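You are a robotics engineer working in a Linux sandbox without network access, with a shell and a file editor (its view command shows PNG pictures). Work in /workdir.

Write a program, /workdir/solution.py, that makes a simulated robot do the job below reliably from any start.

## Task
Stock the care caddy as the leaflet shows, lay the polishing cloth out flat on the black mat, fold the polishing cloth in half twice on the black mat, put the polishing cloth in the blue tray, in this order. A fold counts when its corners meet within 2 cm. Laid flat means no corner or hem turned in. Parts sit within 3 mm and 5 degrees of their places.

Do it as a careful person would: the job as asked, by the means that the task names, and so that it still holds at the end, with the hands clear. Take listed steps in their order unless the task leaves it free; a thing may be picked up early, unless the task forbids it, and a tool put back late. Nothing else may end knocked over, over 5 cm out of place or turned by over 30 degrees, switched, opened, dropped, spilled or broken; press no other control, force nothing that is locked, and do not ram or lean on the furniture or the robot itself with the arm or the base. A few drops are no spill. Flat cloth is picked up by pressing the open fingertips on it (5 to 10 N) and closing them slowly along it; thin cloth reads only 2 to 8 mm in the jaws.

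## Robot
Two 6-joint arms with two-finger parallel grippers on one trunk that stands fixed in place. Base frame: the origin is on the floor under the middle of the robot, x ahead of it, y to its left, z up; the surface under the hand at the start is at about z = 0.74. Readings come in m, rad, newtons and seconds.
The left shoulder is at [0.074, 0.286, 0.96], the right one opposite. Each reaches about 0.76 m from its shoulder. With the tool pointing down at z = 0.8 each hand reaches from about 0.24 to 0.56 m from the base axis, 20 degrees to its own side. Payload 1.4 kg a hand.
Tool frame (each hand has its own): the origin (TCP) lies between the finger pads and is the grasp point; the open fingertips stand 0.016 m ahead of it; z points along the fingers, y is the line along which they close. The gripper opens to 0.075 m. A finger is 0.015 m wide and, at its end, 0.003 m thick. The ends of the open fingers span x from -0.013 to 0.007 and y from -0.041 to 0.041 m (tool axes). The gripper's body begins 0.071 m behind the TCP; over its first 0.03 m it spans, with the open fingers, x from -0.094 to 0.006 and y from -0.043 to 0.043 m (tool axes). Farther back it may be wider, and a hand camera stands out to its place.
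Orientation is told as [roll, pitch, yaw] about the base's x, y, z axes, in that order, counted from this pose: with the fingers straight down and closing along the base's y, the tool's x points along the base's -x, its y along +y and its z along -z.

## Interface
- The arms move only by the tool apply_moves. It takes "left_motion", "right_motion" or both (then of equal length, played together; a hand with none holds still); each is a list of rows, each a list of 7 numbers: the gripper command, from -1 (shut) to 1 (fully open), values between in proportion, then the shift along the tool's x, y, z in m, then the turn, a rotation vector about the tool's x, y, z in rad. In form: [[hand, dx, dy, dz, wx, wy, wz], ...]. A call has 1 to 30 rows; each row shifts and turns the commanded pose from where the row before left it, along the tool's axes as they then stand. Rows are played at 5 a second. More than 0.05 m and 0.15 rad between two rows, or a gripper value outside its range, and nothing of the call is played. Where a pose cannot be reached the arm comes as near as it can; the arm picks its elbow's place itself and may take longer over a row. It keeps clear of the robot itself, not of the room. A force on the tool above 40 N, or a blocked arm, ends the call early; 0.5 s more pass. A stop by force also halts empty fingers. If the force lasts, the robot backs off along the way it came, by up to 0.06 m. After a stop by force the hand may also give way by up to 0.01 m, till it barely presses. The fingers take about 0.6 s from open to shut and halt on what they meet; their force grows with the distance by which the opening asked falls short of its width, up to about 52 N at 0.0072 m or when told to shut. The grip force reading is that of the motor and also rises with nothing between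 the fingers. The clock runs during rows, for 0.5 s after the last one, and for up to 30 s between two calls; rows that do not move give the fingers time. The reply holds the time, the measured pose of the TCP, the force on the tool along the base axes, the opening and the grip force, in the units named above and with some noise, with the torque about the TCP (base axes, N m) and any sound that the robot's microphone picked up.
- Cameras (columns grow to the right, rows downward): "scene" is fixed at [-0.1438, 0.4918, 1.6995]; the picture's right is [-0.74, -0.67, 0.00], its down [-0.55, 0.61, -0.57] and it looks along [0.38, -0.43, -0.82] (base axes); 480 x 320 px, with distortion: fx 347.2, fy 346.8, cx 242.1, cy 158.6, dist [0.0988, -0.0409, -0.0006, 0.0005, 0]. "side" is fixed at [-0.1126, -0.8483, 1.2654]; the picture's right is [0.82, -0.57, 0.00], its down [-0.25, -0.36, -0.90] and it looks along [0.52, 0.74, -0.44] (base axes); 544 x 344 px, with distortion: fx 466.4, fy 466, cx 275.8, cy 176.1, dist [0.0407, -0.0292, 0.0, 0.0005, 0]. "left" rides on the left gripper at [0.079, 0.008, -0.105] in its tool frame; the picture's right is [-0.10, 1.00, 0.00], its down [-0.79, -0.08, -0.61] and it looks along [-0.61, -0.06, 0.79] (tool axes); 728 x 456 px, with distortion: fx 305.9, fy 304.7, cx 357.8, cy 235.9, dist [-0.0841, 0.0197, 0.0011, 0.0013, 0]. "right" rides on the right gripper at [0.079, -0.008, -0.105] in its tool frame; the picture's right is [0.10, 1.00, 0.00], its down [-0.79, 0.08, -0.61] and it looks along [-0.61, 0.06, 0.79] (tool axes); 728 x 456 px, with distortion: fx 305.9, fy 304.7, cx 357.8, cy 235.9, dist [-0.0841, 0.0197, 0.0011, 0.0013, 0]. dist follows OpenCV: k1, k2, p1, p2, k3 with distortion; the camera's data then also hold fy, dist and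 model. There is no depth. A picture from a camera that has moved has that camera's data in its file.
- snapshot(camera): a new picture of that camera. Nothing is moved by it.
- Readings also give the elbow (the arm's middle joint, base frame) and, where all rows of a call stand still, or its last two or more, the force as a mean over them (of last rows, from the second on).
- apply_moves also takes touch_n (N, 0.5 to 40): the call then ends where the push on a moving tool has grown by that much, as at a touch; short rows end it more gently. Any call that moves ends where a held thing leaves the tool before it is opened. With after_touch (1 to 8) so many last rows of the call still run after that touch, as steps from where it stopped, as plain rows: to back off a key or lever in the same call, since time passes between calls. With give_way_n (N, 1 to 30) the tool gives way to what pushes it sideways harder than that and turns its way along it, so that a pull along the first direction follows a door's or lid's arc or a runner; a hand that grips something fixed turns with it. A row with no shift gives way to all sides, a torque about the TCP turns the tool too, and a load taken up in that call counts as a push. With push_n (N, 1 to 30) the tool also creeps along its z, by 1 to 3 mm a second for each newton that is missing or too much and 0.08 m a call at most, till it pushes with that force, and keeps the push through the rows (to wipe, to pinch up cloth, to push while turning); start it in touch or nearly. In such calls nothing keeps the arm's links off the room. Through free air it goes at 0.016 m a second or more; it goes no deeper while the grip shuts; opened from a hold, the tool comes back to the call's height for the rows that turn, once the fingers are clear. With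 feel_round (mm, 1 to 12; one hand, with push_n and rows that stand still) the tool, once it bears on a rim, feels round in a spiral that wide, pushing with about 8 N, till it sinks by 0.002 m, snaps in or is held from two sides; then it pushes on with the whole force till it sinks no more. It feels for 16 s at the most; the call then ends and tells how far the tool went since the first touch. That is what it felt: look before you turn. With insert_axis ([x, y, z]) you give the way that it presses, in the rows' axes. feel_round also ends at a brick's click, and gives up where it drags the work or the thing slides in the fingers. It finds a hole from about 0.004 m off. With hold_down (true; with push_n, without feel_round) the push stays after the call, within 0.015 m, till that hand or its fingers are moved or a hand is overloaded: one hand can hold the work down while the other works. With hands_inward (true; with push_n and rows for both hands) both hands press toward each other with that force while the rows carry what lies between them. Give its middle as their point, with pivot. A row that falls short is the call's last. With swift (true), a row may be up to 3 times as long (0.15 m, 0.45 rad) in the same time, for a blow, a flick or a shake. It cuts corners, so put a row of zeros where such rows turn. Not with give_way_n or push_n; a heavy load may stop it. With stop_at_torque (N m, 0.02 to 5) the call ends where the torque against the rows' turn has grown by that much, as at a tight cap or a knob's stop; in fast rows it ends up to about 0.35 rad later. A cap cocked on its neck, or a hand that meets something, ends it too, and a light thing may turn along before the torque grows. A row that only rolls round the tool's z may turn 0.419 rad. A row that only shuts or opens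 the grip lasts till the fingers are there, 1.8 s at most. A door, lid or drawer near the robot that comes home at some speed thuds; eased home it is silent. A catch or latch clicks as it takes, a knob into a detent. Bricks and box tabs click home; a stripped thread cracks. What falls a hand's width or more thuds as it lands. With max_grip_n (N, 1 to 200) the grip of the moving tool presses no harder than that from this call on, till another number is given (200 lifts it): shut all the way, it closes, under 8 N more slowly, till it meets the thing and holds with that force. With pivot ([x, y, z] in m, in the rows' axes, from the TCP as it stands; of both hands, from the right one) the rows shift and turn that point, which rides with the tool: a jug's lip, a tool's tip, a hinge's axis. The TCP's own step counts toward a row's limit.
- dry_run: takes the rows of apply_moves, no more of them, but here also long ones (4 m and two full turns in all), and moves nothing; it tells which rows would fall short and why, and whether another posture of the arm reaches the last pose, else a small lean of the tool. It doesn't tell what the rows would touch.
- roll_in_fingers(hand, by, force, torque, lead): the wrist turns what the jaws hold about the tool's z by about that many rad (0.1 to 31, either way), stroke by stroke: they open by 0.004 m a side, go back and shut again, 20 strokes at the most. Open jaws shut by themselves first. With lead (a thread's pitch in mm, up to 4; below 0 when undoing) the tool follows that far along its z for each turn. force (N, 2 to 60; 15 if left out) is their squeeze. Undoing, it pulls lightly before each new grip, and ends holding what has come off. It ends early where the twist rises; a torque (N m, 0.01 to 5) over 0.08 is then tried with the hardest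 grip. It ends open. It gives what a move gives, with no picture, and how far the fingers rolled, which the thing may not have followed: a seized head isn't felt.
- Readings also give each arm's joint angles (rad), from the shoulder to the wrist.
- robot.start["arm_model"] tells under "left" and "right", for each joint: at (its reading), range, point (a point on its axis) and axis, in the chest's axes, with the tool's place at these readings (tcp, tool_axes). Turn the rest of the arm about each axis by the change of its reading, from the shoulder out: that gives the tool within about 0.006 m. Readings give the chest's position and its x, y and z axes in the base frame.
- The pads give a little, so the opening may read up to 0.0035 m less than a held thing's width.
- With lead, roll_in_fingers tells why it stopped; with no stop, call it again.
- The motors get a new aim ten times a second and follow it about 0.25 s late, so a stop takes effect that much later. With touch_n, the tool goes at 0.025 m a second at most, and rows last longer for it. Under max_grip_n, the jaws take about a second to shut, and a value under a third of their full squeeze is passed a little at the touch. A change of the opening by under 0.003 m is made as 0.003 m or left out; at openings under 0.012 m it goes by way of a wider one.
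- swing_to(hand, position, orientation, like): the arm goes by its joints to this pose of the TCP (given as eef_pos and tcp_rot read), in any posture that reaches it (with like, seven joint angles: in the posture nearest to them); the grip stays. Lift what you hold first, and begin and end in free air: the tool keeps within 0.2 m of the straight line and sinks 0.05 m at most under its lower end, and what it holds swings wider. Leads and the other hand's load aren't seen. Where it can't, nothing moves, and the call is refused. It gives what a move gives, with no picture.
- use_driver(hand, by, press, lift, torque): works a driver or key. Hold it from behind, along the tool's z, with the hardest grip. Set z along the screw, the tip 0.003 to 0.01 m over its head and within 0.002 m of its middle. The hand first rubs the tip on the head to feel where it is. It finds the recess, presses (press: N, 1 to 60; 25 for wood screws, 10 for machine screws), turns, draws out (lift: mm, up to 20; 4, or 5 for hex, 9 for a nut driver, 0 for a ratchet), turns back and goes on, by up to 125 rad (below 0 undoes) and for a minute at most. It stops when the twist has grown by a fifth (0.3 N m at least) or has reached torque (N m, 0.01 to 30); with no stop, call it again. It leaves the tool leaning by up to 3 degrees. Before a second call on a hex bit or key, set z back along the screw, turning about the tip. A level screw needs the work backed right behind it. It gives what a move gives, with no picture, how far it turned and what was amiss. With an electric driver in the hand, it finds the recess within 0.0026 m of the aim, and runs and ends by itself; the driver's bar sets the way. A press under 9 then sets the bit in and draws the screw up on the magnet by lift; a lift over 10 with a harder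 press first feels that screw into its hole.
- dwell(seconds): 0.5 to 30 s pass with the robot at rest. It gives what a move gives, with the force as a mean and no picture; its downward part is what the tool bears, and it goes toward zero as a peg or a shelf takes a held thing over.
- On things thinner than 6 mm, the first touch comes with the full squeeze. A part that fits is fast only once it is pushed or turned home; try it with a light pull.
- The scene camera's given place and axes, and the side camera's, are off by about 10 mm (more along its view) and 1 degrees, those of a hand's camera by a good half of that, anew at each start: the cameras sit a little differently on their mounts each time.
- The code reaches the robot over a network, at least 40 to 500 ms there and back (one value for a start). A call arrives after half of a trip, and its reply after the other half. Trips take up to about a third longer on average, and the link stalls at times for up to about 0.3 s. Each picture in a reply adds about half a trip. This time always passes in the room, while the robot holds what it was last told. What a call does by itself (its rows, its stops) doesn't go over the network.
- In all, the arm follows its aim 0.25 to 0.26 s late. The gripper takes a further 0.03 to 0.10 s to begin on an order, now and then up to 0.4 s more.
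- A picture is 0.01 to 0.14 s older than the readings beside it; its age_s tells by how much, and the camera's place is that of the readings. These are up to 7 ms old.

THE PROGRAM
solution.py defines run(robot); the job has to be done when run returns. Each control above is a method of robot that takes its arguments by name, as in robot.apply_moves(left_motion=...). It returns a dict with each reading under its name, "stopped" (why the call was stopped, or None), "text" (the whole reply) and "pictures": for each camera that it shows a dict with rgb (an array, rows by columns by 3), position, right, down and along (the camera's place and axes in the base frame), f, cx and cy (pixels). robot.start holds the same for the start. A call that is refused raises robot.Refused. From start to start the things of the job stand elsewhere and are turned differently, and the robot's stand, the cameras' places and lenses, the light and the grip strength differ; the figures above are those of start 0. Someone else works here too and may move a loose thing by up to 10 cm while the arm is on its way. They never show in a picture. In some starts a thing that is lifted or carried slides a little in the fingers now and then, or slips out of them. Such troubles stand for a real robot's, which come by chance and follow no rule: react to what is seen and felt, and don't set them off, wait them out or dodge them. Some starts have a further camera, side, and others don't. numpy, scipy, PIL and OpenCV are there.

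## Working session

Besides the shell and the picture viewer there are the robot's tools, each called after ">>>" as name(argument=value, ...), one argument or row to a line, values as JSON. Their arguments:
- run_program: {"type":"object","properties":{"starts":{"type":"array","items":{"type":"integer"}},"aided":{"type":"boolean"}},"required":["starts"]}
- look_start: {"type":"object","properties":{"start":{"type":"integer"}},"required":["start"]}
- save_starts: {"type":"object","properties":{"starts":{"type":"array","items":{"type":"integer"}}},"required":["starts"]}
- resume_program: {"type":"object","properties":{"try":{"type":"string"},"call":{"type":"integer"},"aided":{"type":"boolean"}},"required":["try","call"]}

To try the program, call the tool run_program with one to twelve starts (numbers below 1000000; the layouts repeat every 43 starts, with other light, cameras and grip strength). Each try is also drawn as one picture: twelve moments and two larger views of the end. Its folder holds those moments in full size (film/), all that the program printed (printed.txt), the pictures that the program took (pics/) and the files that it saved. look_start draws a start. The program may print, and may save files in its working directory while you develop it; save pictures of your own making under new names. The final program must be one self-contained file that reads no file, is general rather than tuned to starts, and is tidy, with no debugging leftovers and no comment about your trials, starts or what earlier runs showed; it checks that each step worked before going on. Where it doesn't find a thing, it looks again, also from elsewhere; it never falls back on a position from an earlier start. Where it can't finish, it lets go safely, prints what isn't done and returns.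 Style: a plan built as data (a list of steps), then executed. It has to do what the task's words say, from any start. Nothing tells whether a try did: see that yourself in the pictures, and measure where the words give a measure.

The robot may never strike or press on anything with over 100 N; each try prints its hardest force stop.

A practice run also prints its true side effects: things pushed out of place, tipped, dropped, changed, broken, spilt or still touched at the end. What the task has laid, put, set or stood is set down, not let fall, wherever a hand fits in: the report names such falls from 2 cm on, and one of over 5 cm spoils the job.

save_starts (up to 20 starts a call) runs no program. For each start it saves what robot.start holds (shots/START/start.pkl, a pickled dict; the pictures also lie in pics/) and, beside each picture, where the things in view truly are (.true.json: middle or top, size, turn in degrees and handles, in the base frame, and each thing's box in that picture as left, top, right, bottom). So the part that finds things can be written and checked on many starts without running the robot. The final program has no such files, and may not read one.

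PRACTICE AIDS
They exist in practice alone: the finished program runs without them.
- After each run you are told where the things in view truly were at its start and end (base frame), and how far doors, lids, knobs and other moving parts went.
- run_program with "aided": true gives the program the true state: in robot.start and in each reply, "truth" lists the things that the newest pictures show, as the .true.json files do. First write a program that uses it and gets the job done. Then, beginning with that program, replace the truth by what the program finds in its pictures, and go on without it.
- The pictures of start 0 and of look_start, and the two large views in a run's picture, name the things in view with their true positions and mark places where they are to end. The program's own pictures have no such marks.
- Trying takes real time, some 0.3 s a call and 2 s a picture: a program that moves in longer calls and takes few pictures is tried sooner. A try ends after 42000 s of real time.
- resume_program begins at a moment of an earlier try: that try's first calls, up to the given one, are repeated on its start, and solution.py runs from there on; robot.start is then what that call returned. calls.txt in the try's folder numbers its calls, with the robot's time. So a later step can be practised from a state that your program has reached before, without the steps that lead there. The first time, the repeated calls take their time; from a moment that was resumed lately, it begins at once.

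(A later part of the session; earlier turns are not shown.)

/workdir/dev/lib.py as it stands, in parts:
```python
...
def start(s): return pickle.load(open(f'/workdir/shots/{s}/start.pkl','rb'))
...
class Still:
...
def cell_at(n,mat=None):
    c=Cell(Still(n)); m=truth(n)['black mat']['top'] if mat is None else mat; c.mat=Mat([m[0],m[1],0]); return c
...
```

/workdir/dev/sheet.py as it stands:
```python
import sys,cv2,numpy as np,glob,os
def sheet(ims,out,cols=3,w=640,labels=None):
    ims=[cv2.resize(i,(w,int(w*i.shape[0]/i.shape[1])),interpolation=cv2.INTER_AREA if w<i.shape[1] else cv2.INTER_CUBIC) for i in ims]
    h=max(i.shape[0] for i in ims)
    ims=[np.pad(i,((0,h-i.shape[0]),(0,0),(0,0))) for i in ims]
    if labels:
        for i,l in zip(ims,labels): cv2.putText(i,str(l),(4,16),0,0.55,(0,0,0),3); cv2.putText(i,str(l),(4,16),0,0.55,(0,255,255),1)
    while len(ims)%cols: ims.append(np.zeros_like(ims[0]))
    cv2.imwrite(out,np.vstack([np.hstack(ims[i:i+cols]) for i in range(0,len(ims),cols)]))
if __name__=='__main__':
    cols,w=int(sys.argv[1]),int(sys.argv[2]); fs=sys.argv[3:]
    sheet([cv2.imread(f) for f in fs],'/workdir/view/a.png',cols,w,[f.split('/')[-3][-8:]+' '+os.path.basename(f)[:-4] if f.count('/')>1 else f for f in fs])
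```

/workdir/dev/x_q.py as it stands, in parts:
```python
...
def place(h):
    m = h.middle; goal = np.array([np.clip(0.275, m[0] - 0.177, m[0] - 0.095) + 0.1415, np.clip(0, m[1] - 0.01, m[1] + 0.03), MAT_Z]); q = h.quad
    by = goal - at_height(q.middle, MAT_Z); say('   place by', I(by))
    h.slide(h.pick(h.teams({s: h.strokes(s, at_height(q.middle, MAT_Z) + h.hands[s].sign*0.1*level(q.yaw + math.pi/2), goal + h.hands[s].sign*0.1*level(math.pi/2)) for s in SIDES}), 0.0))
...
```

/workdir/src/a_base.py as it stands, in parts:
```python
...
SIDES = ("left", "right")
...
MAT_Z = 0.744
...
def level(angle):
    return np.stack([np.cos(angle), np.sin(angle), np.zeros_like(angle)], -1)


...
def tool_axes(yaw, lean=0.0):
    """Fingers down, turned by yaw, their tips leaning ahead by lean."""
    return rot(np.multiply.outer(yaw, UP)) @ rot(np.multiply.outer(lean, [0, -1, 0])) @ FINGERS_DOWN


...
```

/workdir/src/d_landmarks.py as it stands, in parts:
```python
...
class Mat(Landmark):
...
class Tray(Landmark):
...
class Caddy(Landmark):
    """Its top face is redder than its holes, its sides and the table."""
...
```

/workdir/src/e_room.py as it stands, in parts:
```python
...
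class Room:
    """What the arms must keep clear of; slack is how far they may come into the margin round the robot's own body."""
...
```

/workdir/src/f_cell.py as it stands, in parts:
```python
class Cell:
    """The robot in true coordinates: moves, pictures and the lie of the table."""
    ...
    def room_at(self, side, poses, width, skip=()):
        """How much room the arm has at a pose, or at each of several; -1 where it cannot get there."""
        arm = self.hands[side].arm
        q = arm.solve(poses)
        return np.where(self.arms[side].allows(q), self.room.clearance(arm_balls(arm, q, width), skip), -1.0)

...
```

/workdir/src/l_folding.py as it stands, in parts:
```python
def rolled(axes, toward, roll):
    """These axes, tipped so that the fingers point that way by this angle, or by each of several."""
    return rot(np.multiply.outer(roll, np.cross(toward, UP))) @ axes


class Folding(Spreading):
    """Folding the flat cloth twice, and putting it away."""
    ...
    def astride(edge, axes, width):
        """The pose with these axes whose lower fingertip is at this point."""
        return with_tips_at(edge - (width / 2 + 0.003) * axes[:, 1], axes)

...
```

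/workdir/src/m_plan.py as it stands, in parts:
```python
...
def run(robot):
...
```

```bash
cd /workdir; sed -n 39,49p dev/x_s.py; sed -n 64,81p dev/x_r.py; grep -v note runs/133_*/log.txt | cut -c1-170 | tail -n 22; cat dev/t_nf.py | head -30; cat dev/lib.py | head -60
```

```text
def nose(h, side, corner, inward, yaw, W, depth, F, pose=None, lift=0.02):
    cell = h.cell; point = at_height(corner + depth*inward, MAT_Z)
    if pose is None:
        pose = with_tips_at(point, tool_axes(yaw, h.on_table(side, point, [yaw], W)[0])); h.hover({side: pose}, W, 0.07)
    else: cell.travel({side: cell.above(side, pose, 0.07)}, {side: W}, rest=1)
    k0 = corners(); i = np.argsort(np.linalg.norm(k0 - corner, axis=1))[:2]; isk = np.linalg.norm(k0[i[0]] - corner) < 0.04
    seen = k0[i].mean(0) if isk else corner
    pose = shifted(pose, (seen + depth*inward - tips_of(pose))*[1, 1, 0])
    h.pinch({side: pose}, W, F, lift); cell.look(side); k = corners(); o = cell.tips(side); B = np.array([inward, np.cross(UP, inward), UP])
    say('   nose', side[0], 'lean', round(math.degrees(math.acos(-pose[2, 2]))), *(['before', *[I(B @ (k0[j] - tips_of(pose))) for j in i], 'held', *[I(B @ (k[j] - o)) for j in i]] if isk else []), f'w {h.hands[side].width*1000:.1f}')
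    return pose, i
def edge1(h, ci, bite, W=40, g=10, F=7.0, roll=2, keep=0.0, stages=(0.55, 0.25), rise=0, lean=None):
    """edge pinch across the near or far hem at corner ci"""
    cell, quad = h.cell, h.quad; side = h.CORNER_HANDS[ci]; hand = h.hands[side]; name = f'{ci} b{bite} W{W} g{g}'; bite, W, g = bite/1000, W/1000, g/1000
    ahead = level(quad.yaw); along = -hand.sign*np.cross(UP, ahead); way = 1 if ci in (0, 3) else -1; inward = way*ahead; B = np.array([inward, along, UP])
    corner = at_height(quad.corners[ci], MAT_Z)
    def pose_for(corner, roll, lean): return facing(corner + (g + 0.0025)*along + (bite + 0.0025 - W/2)*inward, ahead, -hand.sign*math.pi/2, way*R(roll), lean)
    lean = next(l for l in np.radians([0, 8, 16, 24, 32]) if min(cell.room_at(side, raised(pose_for(corner, r, l), z), W) for r in (roll, roll - rise) for z in (0, 0.04)) > 0.002) if lean is None else R(lean)
    h.hover({side: pose_for(corner, roll, lean)}, W, 0.06)
    cloth = h.close_up(side, corner, 0.12); seen = cloth.corner(corner, quad.inwards[ci]); tip = cloth.outermost(corner, -quad.inwards[ci])
    say('EDGE', name, 'lean', round(math.degrees(lean)), 'seen', None if seen is None else I(B @ (seen - corner)), 'tip', None if tip is None else I(B @ (tip - corner)))
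    corner = at_height(tip if tip is not None else corner, MAT_Z); pose = pose_for(corner, roll, lean); k0 = corners(); i = np.argmin(np.linalg.norm(k0 - corner, axis=1))
    h.press({side: pose}, F); g0 = hand.goal; t0 = cell.tips(side); tag('st ' + name); cell.look(side); last = W
    for share in stages + (0,):
        ws = np.linspace(last, share*W, max(2, round((last - share*W)/0.006)) + 1)[1:]; last = share*W
        cell.rig.play({side: [(shifted(g0, keep*(W - w)/2*inward), grip_for(w)) for w in ws]})
        tag(f'st {share}'); cell.look(side); say('   w', I(hand.width*10), f'corner {i}', I(B @ (corners()[i] - k0[i])), 'tips', I(B @ (cell.tips(side) - t0)), 'F', hand.force)
    cell.move({side: raised(pose, 0.025)}, speed=0.1, persist=True); tag('st up'); cell.look(side); say('   up', I(B @ (corners()[i] - k0[i] - cell.tips(side) + t0)), 'w', I(hand.width*10))
    cell.move({side: raised(pose, 0.008)}, speed=0.1, persist=True); cell.set_grips({side: grip_for(0.02)}, 2); cell.shift({side: -0.03*inward}, speed=0.08); h.lift_off([side]); tag('do')
[128 t239.6 r19] EDGE 3 b32 W40 g10 lean 0 seen [-4,3,0] tip [-3,3,3]
[138 t252.9 r77]    w 218 corner 1 [6,2,1] tips [2,-1,0] F [ 0.   -0.62  9.77]
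[140 t255.7 r96]    w 104 corner 1 [16,2,0] tips [5,-1,0] F [-0.32 -0.02  9.14]
[142 t258.2 r113]    w 22 corner 1 [19,2,0] tips [5,-1,0] F [-0.84 -0.05  9.51]
[144 t260.2 r125]    up [15,3,-1] w 22
[150 t272.1 r162] EDGE 0 b25 W40 g10 lean 0 seen [-10,3,0] tip [-3,-3,3]
[158 t283.2 r212]    w 230 corner 0 [7,0,3] tips [4,-1,0] F [-2.24  1.19 20.26]
[160 t285.7 r231]    w 92 corner 0 [17,1,2] tips [7,-1,0] F [-1.46  1.62 18.52]
[162 t288.2 r248]    w 22 corner 0 [19,0,2] tips [7,-1,0] F [-1.72  1.32 18.59]
[164 t290.2 r260]    up [12,1,1] w 22
[170 t302.2 r295] EDGE 2 b19 W40 g10 lean 24 seen None tip [34,2,3]
[177 t312.5 r362]    w 224 corner 2 [-11,7,0] tips [-4,3,0] F [-1.52  0.61  4.31]
[179 t319.6 r402]    w 104 corner 2 [-2,9,0] tips [-5,4,0] F [-1.12  0.66  4.14]
[181 t322.1 r420]    w 20 corner 2 [-1,9,0] tips [-5,5,1] F [-1.03  0.34  4.85]
[183 t324.2 r434]    up [4,2,-2] w 20
[189 t336.3 r476] EDGE 1 b13 W40 g10 lean 0 seen None tip [33,-1,3]
[197 t347.0 r508]    w 217 corner 3 [-6,0,-1] tips [3,-1,0] F [-2.23 -0.02  7.32]
[199 t349.7 r519]    w 92 corner 3 [-6,0,-1] tips [-1,-2,1] F [-2.2  -0.56  7.05]
[201 t352.1 r529]    w 0 corner 3 [-8,1,-1] tips [-3,-1,1] F [-0.68  0.08  8.08]
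[204 t355.6 r538]    up [-10,-1,-19] w 0
[211 t365.3 r556] STATE Fr open 0.98 area 0.0808 sides [289,284,275,285] fill 0.952 dent 2 yaw -5 box [288,295] mat 1 MEET {} z [1,1,1,1]
[211 t365.3 r556] END
from lib import *
for n in (39,17,40,0,22,2,9,6,16,29,11,10,8,1,3,13,31):
    try: c=cell_at(n)
    except Exception as e: print(n,'no shots'); continue
    h=Folding(c); m=c.mat.place; xe=max(m[0]-0.16,0.325); y=h.best_place()[1]; o=f'{n} mat {m[:2].round(3)}'
    near,far=np.array([xe-0.005,y,MAT_Z]),np.array([xe+0.14,y,MAT_Z]); ahead=level(0.0)
    for fs,ns in (SIDES,SIDES[::-1]):
        out=level(c.hands[ns].sign*math.pi/2)
        pn=with_tips_at(near+[0.011,0,0.022],rolled(tool_axes(0.0,0.12),-out,0.96)); pf=h.far_pose(fs,far,ahead)
        if pf is None: o+=f' | far {fs} none'; continue
        hov=c.above(fs,with_tips_at(far-0.025*ahead,tool_axes(0.0,0.2)),0.095)
        d=[between(c.bulk_at(fs,[p],0.05),c.bulk_at(ns,[pn],0.0)).min() for p in (pf,hov)]
        o+=f" | far {fs} lean {math.degrees(math.acos(-pf[2,2])):.0f} nearroom {float(c.room_at(ns,pn,0.0)):.3f} gap {d[0]:.3f} {d[1]:.3f}"
    print(o)
import sys,pickle,glob,json,os
_ns={}
for f in sorted(glob.glob('/workdir/src/*.py')): exec(compile(open(f).read(),f,'exec'),globals())
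sys.path.insert(0,'/workdir/dev')
from sheet import sheet
np.set_printoptions(precision=4,suppress=True,linewidth=160)
def start(s): return pickle.load(open(f'/workdir/shots/{s}/start.pkl','rb'))
def truth(s):
    th={}
    for f in glob.glob(f'/workdir/shots/{s}/pics/*.true.json'):
        for t in json.load(open(f))['things']: th[t['name']]=t
    return th
STARTS=sorted(int(x) for x in os.listdir('/workdir/shots'))
def zoom(im,x0,y0,x1,y1,k=3,step=20,gain=1.0):
    c=cv2.resize(np.clip(im[y0:y1,x0:x1]*gain,0,255).astype(np.uint8),None,fx=k,fy=k,interpolation=cv2.INTER_CUBIC)
    for x in range(-(-x0//step)*step,x1,step):
        X=int((x-x0+.5)*k); cv2.line(c,(X,0),(X,8),(0,0,255)); cv2.putText(c,str(x),(X-12,20),0,0.38,(0,0,255))
        for y in range(-(-y0//step)*step,y1,step): cv2.circle(c,(X,int((y-y0+.5)*k)),1,(0,0,255),-1)
    for y in range(-(-y0//step)*step,y1,step):
        Y=int((y-y0+.5)*k); cv2.putText(c,str(y),(0,Y+4),0,0.38,(0,0,255))
    return c
def load_view(f):
    d=pickle.load(open(f,'rb')); v=View.__new__(View); v.__dict__.update(d); v.images={}
    v.rgb=cv2.imdecode(d['png'],1); v.hidden=np.unpackbits(d['hid'])[:v.height*v.width].reshape(v.height,v.width)>0
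    return v
def views(run,tag=None):
    vs=[load_view(f) for f in sorted(glob.glob(f'{run}/views/*.pkl'))]
    return [v for v in vs if tag is None or str(v.tag).startswith(tag)]
def marked(v):
    im=v.rgb[...,::-1].copy(); c=v.truth.get('polishing cloth')
    if c:
        for i,p in enumerate(v.project(np.array(c['own_corners']))):
            if np.isfinite(p).all() and abs(p).max()<3000: cv2.circle(im,tuple(np.round(p).astype(int)),7,[(0,0,255),(255,0,0),(255,0,255),(255,255,0)][i],2)
    return im
def ortho(vs,centre,half=0.27,z=MAT_Z+0.003,step=0.001):
    g=level_grid([*centre[:2],0],(half,half),step,z); acc=np.zeros(g.shape,np.float32); best=np.full(g.shape[:2],-9.0)
    for v in vs:
        px=v.project(g); ok=sample((~v.hidden).astype(np.float32),px)>.99
        d=g-v.pose[:3,3]; sc=np.where(ok,-np.linalg.norm(d[...,:2],axis=2),-9); up=sc>best
        acc[up]=sample(v.rgb,px)[up]; best=np.maximum(best,sc)
    return acc[...,::-1].astype(np.uint8).copy(),g
def drawtop(vs,centre,half=0.27,z=MAT_Z+0.003,tips=True):
    im,g=ortho(vs,centre,half,z); P=lambda p:(int(round((p[1]-g[0,0,1])/.001)),int(round((p[0]-g[0,0,0])/.001)))
    f=Footprint(vs,centre,half,z)
    if tips:
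        for t in f.tips(): cv2.line(im,P(t.point),P(t.point-0.015*t.inward),(0,0,255),2)
    for i,p in enumerate(vs[0].truth['polishing cloth']['own_corners']): cv2.circle(im,P(p),6,[(0,0,255),(255,0,0),(255,0,255),(255,255,0)][i],2)
    return im[::-1,::-1].copy()
def show(ims,cols=3,w=640,labels=None): sheet(ims,'/workdir/view/a.png',cols,w,labels)
class Still:
    Refused=RuntimeError
    def __init__(s,n): s.start=start(n)
def cell_at(n,mat=None):
    c=Cell(Still(n)); m=truth(n)['black mat']['top'] if mat is None else mat; c.mat=Mat([m[0],m[1],0]); return c
def virtual(c,side,pose,width,otherpose=None):
    v=View(c.rig.robot.start['pictures'][side]); v.pose=pose@c.arms[side].mount(); v.hidden=gripper_mask(v,c.arms[side].finger_mount,width)
    if otherpose is not None: v.hide_balls(*c.balls(SIDES[1-SIDES.index(side)],otherpose,width))
    return v
```

```bash
cd /workdir; sed -n 61,99p dev/x_k.py | cut -c1-330; grep -H "STATE G\|MISHAP" runs/15[01]_*/log.txt | sed -E 's/runs\/([0-9]+)_start([0-9]+)\/log.txt:\[([0-9]+)[^]]*\]/\1_\2:\3/; s/open [^ ]+ area [^ ]+ //; s/ mat 1//; s/yaw [-0-9]+ //; s/sides [^ ]+ //; s/STATE //' | cut -c1-150 | tail -n 40
```

```text
def turn_over(h, start, end, last, ahead, inward, high=0.6):
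    way = []
    for angle in np.radians([20, 35, 50, 65, 80, 95, 110, 125, 140, 152, 163]):
        reach = 0.126 * (1 - 0.12 * math.sin(2 * angle) ** 2 if angle < math.pi / 2 else 0.98)
        point = start + (0.139 - reach * math.cos(angle)) * inward + (0.005 + high * reach * math.sin(angle)) * UP
        way.append(h.tilted(point + angle / math.pi * ((end - start) @ ahead) * ahead, inward, np.clip(math.pi / 2 - angle - 0.6 * math.sin(angle), -0.6, h.EDGE_ROLL)))
    h.carry({"left": way[:6]}, 0.1); stage(h, ["left"], 'top')
    h.carry({"left": way[6:] + [with_tips_at(end, last[:3, :3])]}, 0.1); stage(h, ["left"], 'placed')
    h.let_slip(["left"], inward)
def lift2(h, inset=0.028, W=0.042, out=0.003, F=7.0, H=0.045, lean=0.75, beside=0.03, enter=0.04, jaws=0.045, deep=0.02, clear=0.004, short=0.026, high=0.6):
    cell, quad = h.cell, h.quad
    ahead, inward = level(quad.yaw), level(quad.yaw - math.pi/2); r = h.EDGE_ROLL
    last = h.tilted(at_height(quad.corners[1], MAT_Z) - beside*ahead - short*inward + 0.014*UP, inward, -0.35)
    lift = (jaws/2 + 0.003)*(math.sin(r)*UP + math.cos(r)*inward)
    def at(edge, depth, rise): return facing(edge + lift + depth*inward + rise*UP, inward, r)
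    off = inset*inward + (W/2 - out)*ahead; point = at_height(quad.corners[3], MAT_Z) + off; yaw = heading(-inward)
    l0 = h.on_table('right', point, [yaw], W)[0]; say('   lean', round(math.degrees(l0)))
    spot = with_tips_at(point, tool_axes(yaw, l0)); edge = at_height(quad.corners[2], MAT_Z) - beside*ahead
    h.hover({'right': spot}, W, 0.09)
    c = h.close_up('right', quad.corners[3], 0.12).corner(quad.corners[3], quad.inwards[3], 0.038); say('   corner 3', I(c - quad.corners[3]))
    spot = with_tips_at(at_height(c, MAT_Z) + off, spot[:3, :3]); k0 = corners()
    if not h.pinch({'right': spot}, W, F, 0.015): return say('MISSED')
    stage(h, ['right'], 'pinched'); say('   moved', I(corners() - k0))
    held = at_height(cell.tips('right'), MAT_Z)
    cell.move({'right': with_tips_at(held + H*UP + 0.008*ahead, tool_axes(yaw, max(lean, l0)))}, speed=0.08, rest=1)
    cell.travel({'left': at(edge - 0.03*ahead, -0.05, 0.05)}, {'left': 0.07}, rest=1)
    tag('st lifted'); cloth = h.close_up('left', quad.corners[2], 0.12); c = cloth.corner(quad.corners[2], quad.inwards[2], 0.038); say('   corner 2', None if c is None else I(c - quad.corners[2]), 'moved', I(corners() - k0))
    edge = at_height(c, MAT_Z) - beside*ahead
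    first = edge + ((held - edge) @ ahead + 0.008 + enter)*ahead; say('   slide', I((edge - first) @ ahead))
    cell.move({'left': [at(first, -0.03, 0.02), at(first, -0.015, clear)]}, {'left': grip_for(jaws)}, speed=0.12, rest=1)
    cell.rig.trim(['left']); stage(h, ['left'], 'before')
    cell.move({'left': at(first, deep, clear)}, speed=0.06, rest=1); stage(h, ['left'], 'under')
    cell.move({'left': at(edge, deep, clear + 0.004)}, speed=0.06, rest=1); stage(h, ['left'], 'slid')
    cell.set_grips({'left': -1.0}, 6); stage(h, ['left'], 'shut')
    cell.set_grips({'right': grip_for(0.03)}, 3); cell.shift({'right': -0.06*cell.pose('right')[:3, 2]}, persist=True); stage(h, ['left'], 'freed')
    far = at_height(quad.corners[1], MAT_Z); cell.travel({'right': cell.home('right')})
    if not h.holds('left'): return say('EMPTY')
    goal = at_height(corners()[[0, 3]].mean(0) - k0[[0, 3]].mean(0) + far, MAT_Z)
    turn_over(h, edge, goal - beside*ahead - short*inward + 0.014*UP, last, ahead, inward, high)
151_11:207 MISHAP the cloth is not where it was seen 
151_11:213 G9 fill 0.914 dent 14 box [148,292] MEET {10:29,32:19} z [17,5,4,1]
151_13:88 MISHAP the cloth did not come up in the fingers 
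151_13:166 MISHAP the hands cannot get at the cloth there 
151_13:333 G12 fill 0.960 dent 4 box [153,134] mat 0 at [[12,25,24],[5,29,17],[-9,-29,1],[-9,-24,4]] MAX 62 xy 60
151_15:241 G10 fill 0.978 dent 1 box [148,148] mat 0 at [[2,-6,1],[-9,-2,13],[10,14,28],[-1,-7,-1]] MAX 37 xy 25
151_17:130 MISHAP the cloth is not where it was seen 
151_17:243 G10 fill 0.910 dent 10 box [166,122] MEET {10:6,20:52,21:47,32:111} z [1,3,19,35]
151_18:262 G11 fill 0.960 dent 3 box [152,149] at [[10,-20,2],[8,-26,1],[19,-7,12],[-36,52,4]] MAX 90 xy 90
151_19:176 G7 fill 0.977 dent 1 box [148,147] mat 0 at [[16,33,22],[1,7,27],[-9,-20,2],[-8,-19,1]] MAX 62 xy 58
151_2:22 MISHAP the cloth is not where it was seen 
151_2:178 MISHAP the hands cannot get at the cloth there 
151_2:255 G10 fill 0.787 dent 29 box [152,159] MEET {21:4,31:54,32:52} z [1,5,7,26]
151_20:219 G7 fill 0.902 dent 2 box [150,145] at [[-14,-16,12],[1,26,30],[8,-4,1],[6,-7,2]] MAX 48 xy 45
151_21:232 G10 fill 0.929 dent 5 box [154,148] at [[12,42,14],[6,11,31],[-10,-25,11],[-8,-27,1]] MAX 73 xy 72
151_22:168 MISHAP the cloth is not where it was seen 
151_22:174 G7 fill 0.914 dent 11 box [148,287] MEET {21:10,30:22} z [4,6,15,11]
151_7:203 G7 fill 0.955 dent 2 box [153,148] MEET {10:3,30:19,31:18} z [3,1,14,10]
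```

```bash
cd /workdir; cat src/b_motion.py src/e_room.py; ./py -c "
import sys; sys.path.insert(0,'dev')
from lib import *
c=cell_at(0); print(np.degrees(c.hands['left'].arm.range).round(), c.hands['left'].arm.base, c.hands['left'].arm.wrist)"
```

```text
class Trouble(Exception):
    """A step that cannot be finished."""


class Hindered(Trouble):
    """A move that the arms could not make."""


class Hand:
    """What one hand was last told, and what it last read."""

    FRICTION = np.array([0.0035, 0.010, 0.011, 0.007, 0.005, 0.006])

    def __init__(self, start, side):
        self.side = side
        self.sign = 1.0 if side == "left" else -1.0
        self.arm = Kinematics(start, side)
        self.read(start)
        self.goal = self.arm.first.copy()
        self.aim = self.arm.first.copy()
        self.lead = np.zeros(6)
        self.grip = 1.0

    def read(self, reply):
        name = self.side
        self.q = np.array(reply[name + "_joint angles"], float)[Kinematics.JOINTS]
        axes = Rotation.from_euler("xyz", reply[name + "_tcp_rot"]).as_matrix() @ FINGERS_DOWN
        self.pose = frame(axes, reply[name + "_eef_pos"])
        self.width = reply[name + "_gripper_width"]
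        self.force = np.array(reply.get(name + "_mean force", reply[name + "_ft_force"]), float)

    def allow_for(self, error):
        """Takes it that the hand stands this far off its goal, so that the next move makes up for it."""
        self.goal, self.aim = shifted(self.goal, error), shifted(self.aim, error)

    def commands(self, path):
        """For each (pose, grip): the pose to command, led by as much as the joints trail, and that lead."""
        q, lead, result = self.arm.solve(self.goal), self.lead, []
        for pose, _ in path:
            new = self.arm.solve(pose)
            lead = np.clip(lead + 12 * (new - q), -self.FRICTION, self.FRICTION)
            q = new
            result.append((self.arm.forward(q + lead) @ inverse(self.arm.forward(q)) @ pose, lead))
        return result


def grip_for(width):
    return float(np.clip(2 * width / OPEN_WIDTH - 1, -1, 1))


def gap(a, b):
    """Distance and angle between two poses."""
    return np.linalg.norm(a[:3, 3] - b[:3, 3]), np.linalg.norm(rotvec(a[:3, :3].T @ b[:3, :3]))


class Rig:
    """Turns poses in the robot's readings into rows, and keeps track of the commanded poses."""

    def __init__(self, robot):
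        self.robot = robot
        self.hands = {side: Hand(robot.start, side) for side in SIDES}
        self.reply = robot.start
        self.rows_played = self.legs_left = 0

    def take(self, reply):
        self.reply = reply
        for hand in self.hands.values():
            hand.read(reply)
        return reply

    def play(self, paths, **options):
        """Plays lists of (pose, grip), one row each. Returns why it stopped early, or None."""
        count = max(len(path) for path in paths.values())
        for first in range(0, count, 30):
            motions, parts = {}, {}
            for side, path in paths.items():
                hand = self.hands[side]
                part = [(hand.arm.nearest(pose), grip) for pose, grip in (path + path[-1:] * count)[first:min(first + 30, count)]]
                parts[side] = [(*row, *command) for row, command in zip(part, hand.commands(part))]
                rows, last = [], hand.aim
                for _, grip, aim, _ in parts[side]:
                    step = inverse(last) @ aim
                    six = np.r_[step[:3, 3], rotvec(step[:3, :3])]
                    six /= max(1.0, np.linalg.norm(six[:3]) / 0.049, np.linalg.norm(six[3:]) / 0.148)
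                    rows.append([float(v) for v in (grip, *six)])
                    last = last @ nudge(six)
                parts[side][-1] = (*parts[side][-1][:2], last, parts[side][-1][3])
                motions[side + "_motion"] = rows
            reply = self.take(self.robot.apply_moves(**motions, **options))
            why = reply["stopped"] or " ".join(reply[key] for key in reply if "out of reach" in key)
            row = re.search(r"row (\d+)", why)
            played = int(row[1]) - 1 if row else min(29, count - first - 1)
            astray = [self.follow(self.hands[side], part[min(played, len(part) - 1)], options) for side, part in parts.items()]
            if why or any(astray):
                self.rows_played = first + played
                return why or "a hand fell short of its path"
        return None

    def follow(self, hand, row, options):
        """Works out where a call that ended in this row left the commanded pose; true if the hand is far off it."""
        hand.goal, hand.grip, hand.aim, hand.lead = row
        distance, angle = gap(hand.goal, hand.pose)
        astray = angle > 0.1 or (distance > 0.03 + max(hand.force[2], 0.0) / 500 and "push_n" not in options)
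        if astray or self.reply["stopped"] or any(key.startswith(hand.side) and "out of reach" in key for key in self.reply):
            hand.goal, hand.aim, hand.lead = hand.pose.copy(), hand.pose.copy(), np.zeros(6)
        elif "push_n" in options:
            along = hand.goal[:3, 2]
            off = along * (along @ (hand.pose[:3, 3] - hand.goal[:3, 3]))
            hand.goal, hand.aim = shifted(hand.goal, off), shifted(hand.aim, off + 0.002 * along)
        return astray

    def route(self, goals, grips=None, speed=0.2, by_joints=False):
        """Rows that take the hands together through their lists of poses, and the leg that each row is on."""
        paths, legs = {side: [] for side in goals}, []
        last = {side: self.hands[side].goal for side in goals}
        for leg in range(max(len(goal) for goal in goals.values())):
            ends = {side: goal[min(leg, len(goal) - 1)] for side, goal in goals.items()}
            curves = {side: self.curve(self.hands[side], last[side], end, by_joints) for side, end in ends.items()}
            rows = 1
            for curve in curves.values():
                poses = [curve(s) for s in np.linspace(0, 1, 7)]
                distance, angle = 6 * np.max([gap(a, b) for a, b in zip(poses, poses[1:])], axis=0)
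                rows = max(rows, math.ceil(distance / min(0.035, speed / 5) - 1e-6), math.ceil(angle / 0.11))
            for side, curve in curves.items():
                grip = (grips or {}).get(side, self.hands[side].grip)
                paths[side] += [(curve((i + 1) / rows), grip) for i in range(rows)]
            legs += [leg] * rows
            last = ends
        return paths, legs

    @staticmethod
    def curve(hand, a, b, by_joints):
        """The way from pose a to b: straight where the arm can do that, else by its joints."""
        qa, qb = hand.arm.solve(a), hand.arm.solve(b)
        if by_joints or not hand.arm.allows(hand.arm.solve(blend(a, b, 0.5))):
            return lambda s: hand.arm.forward(qa + s * (qb - qa))
        return lambda s: blend(a, b, s)

    def go(self, goals, grips=None, speed=0.2, rest=0, by_joints=False, persist=False, **options):
        """Moves through the poses; with persist, on to the end even if something slips from a hand."""
        goals = {side: goal if isinstance(goal, list) else [goal] for side, goal in goals.items()}
        paths, legs = self.route(goals, grips, speed, by_joints)
        stopped = self.play({side: path + path[-1:] * rest for side, path in paths.items()}, **options)
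        leg = legs[min(self.rows_played, len(legs) - 1)]
        self.legs_left = legs[-1] - leg if stopped else 0
        if persist and stopped and "left the tool" in stopped:
            return self.go({side: goal[min(leg, len(goal) - 1):] for side, goal in goals.items()},
                           grips, speed, rest, by_joints, persist, **options)
        if not stopped and not options:
            for side in goals:
                hand = self.hands[side]
                if hand.pose[2, 3] > MAT_Z + 0.1:
                    turn = rot(0.2 * rotvec(hand.pose[:3, :3] @ hand.goal[:3, :3].T))
                    hand.aim = frame(turn @ hand.aim[:3, :3], hand.aim[:3, 3] + 0.3 * (hand.pose[:3, 3] - hand.goal[:3, 3]))
        return stopped

    def trim(self, sides, within=0.0015, tries=3):
        """Works the hands onto their goals against the joints' friction."""
        for _ in range(tries):
            paths = {}
            for side in sides:
                hand = self.hands[side]
                error = hand.pose[:3, 3] - hand.goal[:3, 3]
                if np.linalg.norm(error) > within and hand.force[2] < 5:
                    paths[side] = [(hand.goal, hand.grip)]
                    hand.allow_for(error)
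            if not paths or self.play(paths):
                return

    def foresee(self, paths):
        """Whether the robot finds every (pose, grip) of these lists in reach, once it has got to the first."""
        motions, count = {}, max(len(path) for path in paths.values())
        for side, path in paths.items():
            path = (path + path[-1:] * count)[:count]
            steps = [inverse(a) @ b for a, (b, _) in zip([self.hands[side].aim] + [pose for pose, _ in path], path)]
            motions[side + "_motion"] = [[float(v) for v in (grip, *step[:3, 3], *rotvec(step[:3, :3]))]
                                         for step, (_, grip) in zip(steps, path)]
        try:
            text = self.robot.dry_run(**motions)["text"]
        except self.robot.Refused:
            return False
        return all(rows.strip() == "1" for rows in re.findall(r"fall short: row ([\d, ]+)", text))

    def picture(self, camera):
        return self.robot.snapshot(camera=camera)["pictures"][camera]


# Balls (x, y, z, radius; tool axes) that cover a finger from its inner face outward, and the rest of the hand.
FINGER_BALLS = np.array([[x, y, z, radius] for xs, y, z, radius in [
    ((0.004, -0.002), 0.0, 0.013, 0.003), ((0.003, -0.005, -0.012), 0.001, 0.0, 0.004),
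    ((0.002, -0.010, -0.022), 0.003, -0.013, 0.005), ((-0.001, -0.017, -0.033), 0.008, -0.03, 0.008),
    ((-0.004, -0.026, -0.046), 0.012, -0.052, 0.012)] for x in xs])
HAND_BALLS = np.array([[x, y, -0.083, 0.021] for x in (-0.012, -0.044, -0.076) for y in (-0.03, 0.0, 0.03)] + [
    [-0.044, 0.0, -0.11, 0.042], [-0.044, 0.0, -0.166, 0.045], [-0.044, 0.0, -0.216, 0.05],
    [0.03, 0.0, -0.135, 0.022], [0.085, 0.0, -0.115, 0.026]])
FINGER_BALL_COUNT = 2 * len(FINGER_BALLS)
ARMS_MARGIN = 0.025
TRUNK_X, TRUNK_Z = 0.163, 0.86


def arm_balls(arm, q, width):
    """Middles and radii of balls that cover a hand and its forearm, at one set of joint angles or several."""
    fingers = [FINGER_BALLS * [1, sign, 1, 1] + [0, sign * width / 2, 0, 0] for sign in (-1, 1)]
    balls = np.vstack(fingers + [HAND_BALLS])
    tool, points, _ = arm.chain(q)
    elbow, wrist = points[..., 2:3, :], points[..., 3:4, :]
    forearm = elbow + np.linspace(0, 1, 5)[:, None] * (wrist - elbow)
    return np.concatenate([apply(tool, balls[:, :3]), forearm], -2), np.r_[balls[:, 3], 0.06, 0.042, 0.042, 0.042, 0.04]


def between(first, second):
    """The least room between the balls of two arms, for each of their postures."""
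    distances = np.linalg.norm(first[0][..., :, None, :] - second[0][..., None, :, :], axis=-1)
    return np.min(distances - first[1][:, None] - second[1], axis=(-2, -1)) - ARMS_MARGIN


def beyond(offsets):
    """Distance from a solid, given how far a point lies outside each of its faces."""
    return np.linalg.norm(np.maximum(offsets, 0), axis=-1) + np.minimum(offsets.max(axis=-1), 0)


class Block:
    def __init__(self, pose, half):
        self.pose, self.half = pose, np.array(half, float)

    def distance(self, points):
        return beyond(np.abs(apply(inverse(self.pose), points)) - self.half)

    def corners(self):
        return apply(self.pose, self.half * [[x, y, z] for x in (-1, 1) for y in (-1, 1) for z in (-1, 1)])


class Rim(Block):
    """The four walls of a tray."""

    def distance(self, points):
        inner = np.abs(apply(inverse(self.pose), points))[..., :2] - self.half[:2] + 0.008
        return np.maximum(super().distance(points), -inner.max(axis=-1))


class Post:
    """A cylinder that stands on this pose."""

    def __init__(self, pose, radius, height):
        self.pose, self.radius, self.height = pose, radius, height

    def distance(self, points):
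        x, y, z = np.moveaxis(apply(inverse(self.pose), points), -1, 0)
        return beyond(np.stack([np.hypot(x, y) - self.radius, np.abs(z - self.height / 2) - self.height / 2], -1))

    def corners(self):
        return apply(self.pose, np.vstack([z * UP + self.radius * circle(10) for z in (0.0, self.height)]))


class Room:
    """What the arms must keep clear of; slack is how far they may come into the margin round the robot's own body."""

    BODY = {"robot": Block(standing([TRUNK_X - 0.2, 0.0, TRUNK_Z - 0.2]), (0.208, 0.43, 0.208)),
            "left shoulder": Post(standing([0.06, 0.3, 0.72]), 0.06, 0.3), "right shoulder": Post(standing([0.06, -0.3, 0.72]), 0.06, 0.3)}

    def __init__(self):
        self.things, self.slack = dict(self.BODY), 0.0

    def distance(self, points, skip=()):
        return np.min([thing.distance(points) + self.slack * (name in self.BODY)
                       for name, thing in self.things.items() if name not in skip], axis=0)

    def clearance(self, balls, skip=()):
        middles, radii = balls
        height = middles[..., 2] - MAT_Z
        height[..., :FINGER_BALL_COUNT] += 0.025
        return np.min(np.minimum(height, self.distance(middles, skip)) - radii, axis=-1)
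[[-148.  173.]
 [ -88.  118.]
 [  29.  175.]
 [ -88.   88.]
 [   2.  178.]
 [-118.  118.]] [0.0602 0.3    0.9191] [-0.044  -0.0001 -0.1663]
```

```bash
cd /workdir; cat >> dev/lib.py <<'EOF'
def cell_ck(run):
    n=int(run.split('start')[-1]); st=pickle.load(open(f'/workdir/runs/{run}/ck/start.pkl','rb'))
    r=Still.__new__(Still); r.start=st; c=Cell(r)
    k=max(int(os.path.basename(f)[:-4]) for f in glob.glob(f'/workdir/runs/{run}/ck/[0-9]*.pkl')); d=pickle.load(open(f'/workdir/runs/{run}/ck/{k}.pkl','rb'))
    c.mat,c.tray,c.caddy=Mat(d['mat']),Tray(d['tray']),Caddy(d['caddy'])
    for s in SIDES: c.arms[s].errors=d['errors'][s]
    for n,(cls,x) in d['things'].items(): t=globals()[cls].__new__(globals()[cls]); t.__dict__.update(x); c.room.things[n]=t
    return c
EOF
cat > dev/t_tw.py <<'EOF'
from lib import *
R=np.radians
seen=set()
for d in sorted(glob.glob('runs/164_*')+glob.glob('runs/151_*')+glob.glob('runs/168_*')):
    try: c=cell_ck(d[5:])
    except Exception as e: continue
    key=tuple((c.mat.place[:2]*20-[0.06,0.6]).round().astype(int))
    if key in seen: continue
    seen.add(key); print(d,c.mat.place.round(3),'tray',(c.tray.place-c.mat.place).round(2),'caddy',(c.caddy.place-c.mat.place).round(2)[:3])
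c=cell_ck('164_start248'); c.room.things=dict(Room.BODY)
def scoop(psi,rho,s): return rolled(tool_axes(psi+s*math.pi/2),level(psi),rho)
psis=R(np.arange(-70,71,10))
for rho in (45,60):
  for s in (1,-1):
    print('rho',rho,'s',s,'left hand; rows x, cols y; psi range')
    for x in (0.33,0.37,0.41,0.45,0.49):
        o=f'{x}: '
        for y in (-0.24,-0.16,-0.08,0,0.08,0.16,0.24):
            ok=[c.room_at('left',Folding.astride(np.array([x,y,MAT_Z]),scoop(p,R(rho),s),0.045),0.045)>0.002 for p in psis]
            ok=np.degrees(psis[np.array(ok)]).round().astype(int)
            o+=f'{y:+.2f}[{ok.min():3d},{ok.max():3d}] ' if len(ok) else f'{y:+.2f}[       ] '
        print(o)
EOF
./py dev/t_tw.py
```

```text
runs/151_start1 [ 0.459 -0.023 -0.012] tray [-0.04  0.35 -0.1 ] caddy [ 0.06 -0.32  0.  ]
runs/151_start11 [0.407 0.08  0.008] tray [-0.04  0.33 -0.01] caddy [ 0.07 -0.33 -0.  ]
runs/151_start13 [ 0.503 -0.019 -0.006] tray [-0.07  0.33  0.1 ] caddy [ 0.07 -0.32  0.  ]
runs/151_start15 [ 0.453  0.022 -0.032] tray [-0.08  0.35  0.08] caddy [ 0.06 -0.33  0.  ]
runs/151_start17 [ 0.367 -0.071 -0.011] tray [-0.05  0.37  0.1 ] caddy [ 0.06 -0.33  0.  ]
runs/151_start18 [ 0.415 -0.021 -0.014] tray [-0.06  0.31  0.06] caddy [ 0.07 -0.33 -0.  ]
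runs/151_start2 [0.349 0.132 0.016] tray [-0.08  0.35 -0.14] caddy [ 0.08 -0.33  0.  ]
runs/151_start20 [ 0.404 -0.067  0.012] tray [-0.09  0.36 -0.05] caddy [ 0.07 -0.33  0.  ]
runs/151_start22 [0.362 0.079 0.002] tray [-0.06  0.3  -0.03] caddy [ 0.07 -0.33  0.  ]
runs/151_start7 [0.352 0.035 0.009] tray [-0.12  0.33 -0.02] caddy [ 0.07 -0.33  0.  ]
runs/164_start240 [ 0.46  -0.072 -0.009] tray [-0.05  0.38  0.05] caddy [ 0.07 -0.33  0.  ]
runs/164_start254 [ 0.343 -0.12  -0.01 ] tray [-0.06  0.36  0.02] caddy [ 0.06 -0.33  0.  ]
rho 45 s 1 left hand; rows x, cols y; psi range
0.33: -0.24[-70,-40] -0.16[-70,-40] -0.08[-70,-30] +0.00[-70,-30] +0.08[-70,-20] +0.16[-70,-10] +0.24[-70,-20] 
0.37: -0.24[-70,-40] -0.16[-70,-30] -0.08[-70,-30] +0.00[-70,-20] +0.08[-70,-10] +0.16[-70,  0] +0.24[-70, 10] 
0.41: -0.24[-70,-30] -0.16[-70,-30] -0.08[-70,-20] +0.00[-70,-20] +0.08[-70,-10] +0.16[-70,  0] +0.24[-70, 10] 
0.45: -0.24[-70,-30] -0.16[-70,-30] -0.08[-70,-20] +0.00[-70,-10] +0.08[-70,-10] +0.16[-70,  0] +0.24[-70, 10] 
0.49: -0.24[-50,-30] -0.16[-70,-20] -0.08[-70,-20] +0.00[-70,-10] +0.08[-70,  0] +0.16[-70,  0] +0.24[-70, 10] 
rho 45 s -1 left hand; rows x, cols y; psi range
0.33: -0.24[       ] -0.16[       ] -0.08[       ] +0.00[       ] +0.08[       ] +0.16[       ] +0.24[       ] 
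0.37: -0.24[       ] -0.16[       ] -0.08[       ] +0.00[       ] +0.08[       ] +0.16[       ] +0.24[       ] 
0.41: -0.24[       ] -0.16[       ] -0.08[       ] +0.00[       ] +0.08[       ] +0.16[       ] +0.24[       ] 
0.45: -0.24[       ] -0.16[       ] -0.08[       ] +0.00[       ] +0.08[       ] +0.16[       ] +0.24[       ] 
0.49: -0.24[       ] -0.16[       ] -0.08[       ] +0.00[       ] +0.08[       ] +0.16[       ] +0.24[       ] 
rho 60 s 1 left hand; rows x, cols y; psi range
0.33: -0.24[-70,-50] -0.16[-70,-50] -0.08[-70,-50] +0.00[-70,-50] +0.08[-70,-50] +0.16[-70,-50] +0.24[-70,-50] 
0.37: -0.24[-70,-30] -0.16[-70,-30] -0.08[-70,-30] +0.00[-70,-30] +0.08[-70,-30] +0.16[-70,-30] +0.24[-70,-30] 
0.41: -0.24[-70,-30] -0.16[-70,-20] -0.08[-70,-20] +0.00[-70,-10] +0.08[-70,-10] +0.16[-70,  0] +0.24[-70,-10] 
0.45: -0.24[-70,-20] -0.16[-70,-20] -0.08[-70,-20] +0.00[-70,-10] +0.08[-70,  0] +0.16[-70, 10] +0.24[-70, 20] 
0.49: -0.24[-70,-20] -0.16[-70,-20] -0.08[-70,-10] +0.00[-70,-10] +0.08[-70,  0] +0.16[-70, 10] +0.24[-70, 20] 
rho 60 s -1 left hand; rows x, cols y; psi range
0.33: -0.24[       ] -0.16[       ] -0.08[       ] +0.00[       ] +0.08[       ] +0.16[       ] +0.24[       ] 
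0.37: -0.24[       ] -0.16[       ] -0.08[       ] +0.00[       ] +0.08[       ] +0.16[       ] +0.24[       ] 
0.41: -0.24[       ] -0.16[       ] -0.08[       ] +0.00[       ] +0.08[       ] +0.16[       ] +0.24[       ] 
0.45: -0.24[       ] -0.16[       ] -0.08[       ] +0.00[       ] +0.08[       ] +0.16[       ] +0.24[       ] 
0.49: -0.24[       ] -0.16[       ] -0.08[       ] +0.00[       ] +0.08[       ] +0.16[       ] +0.24[       ] 
```

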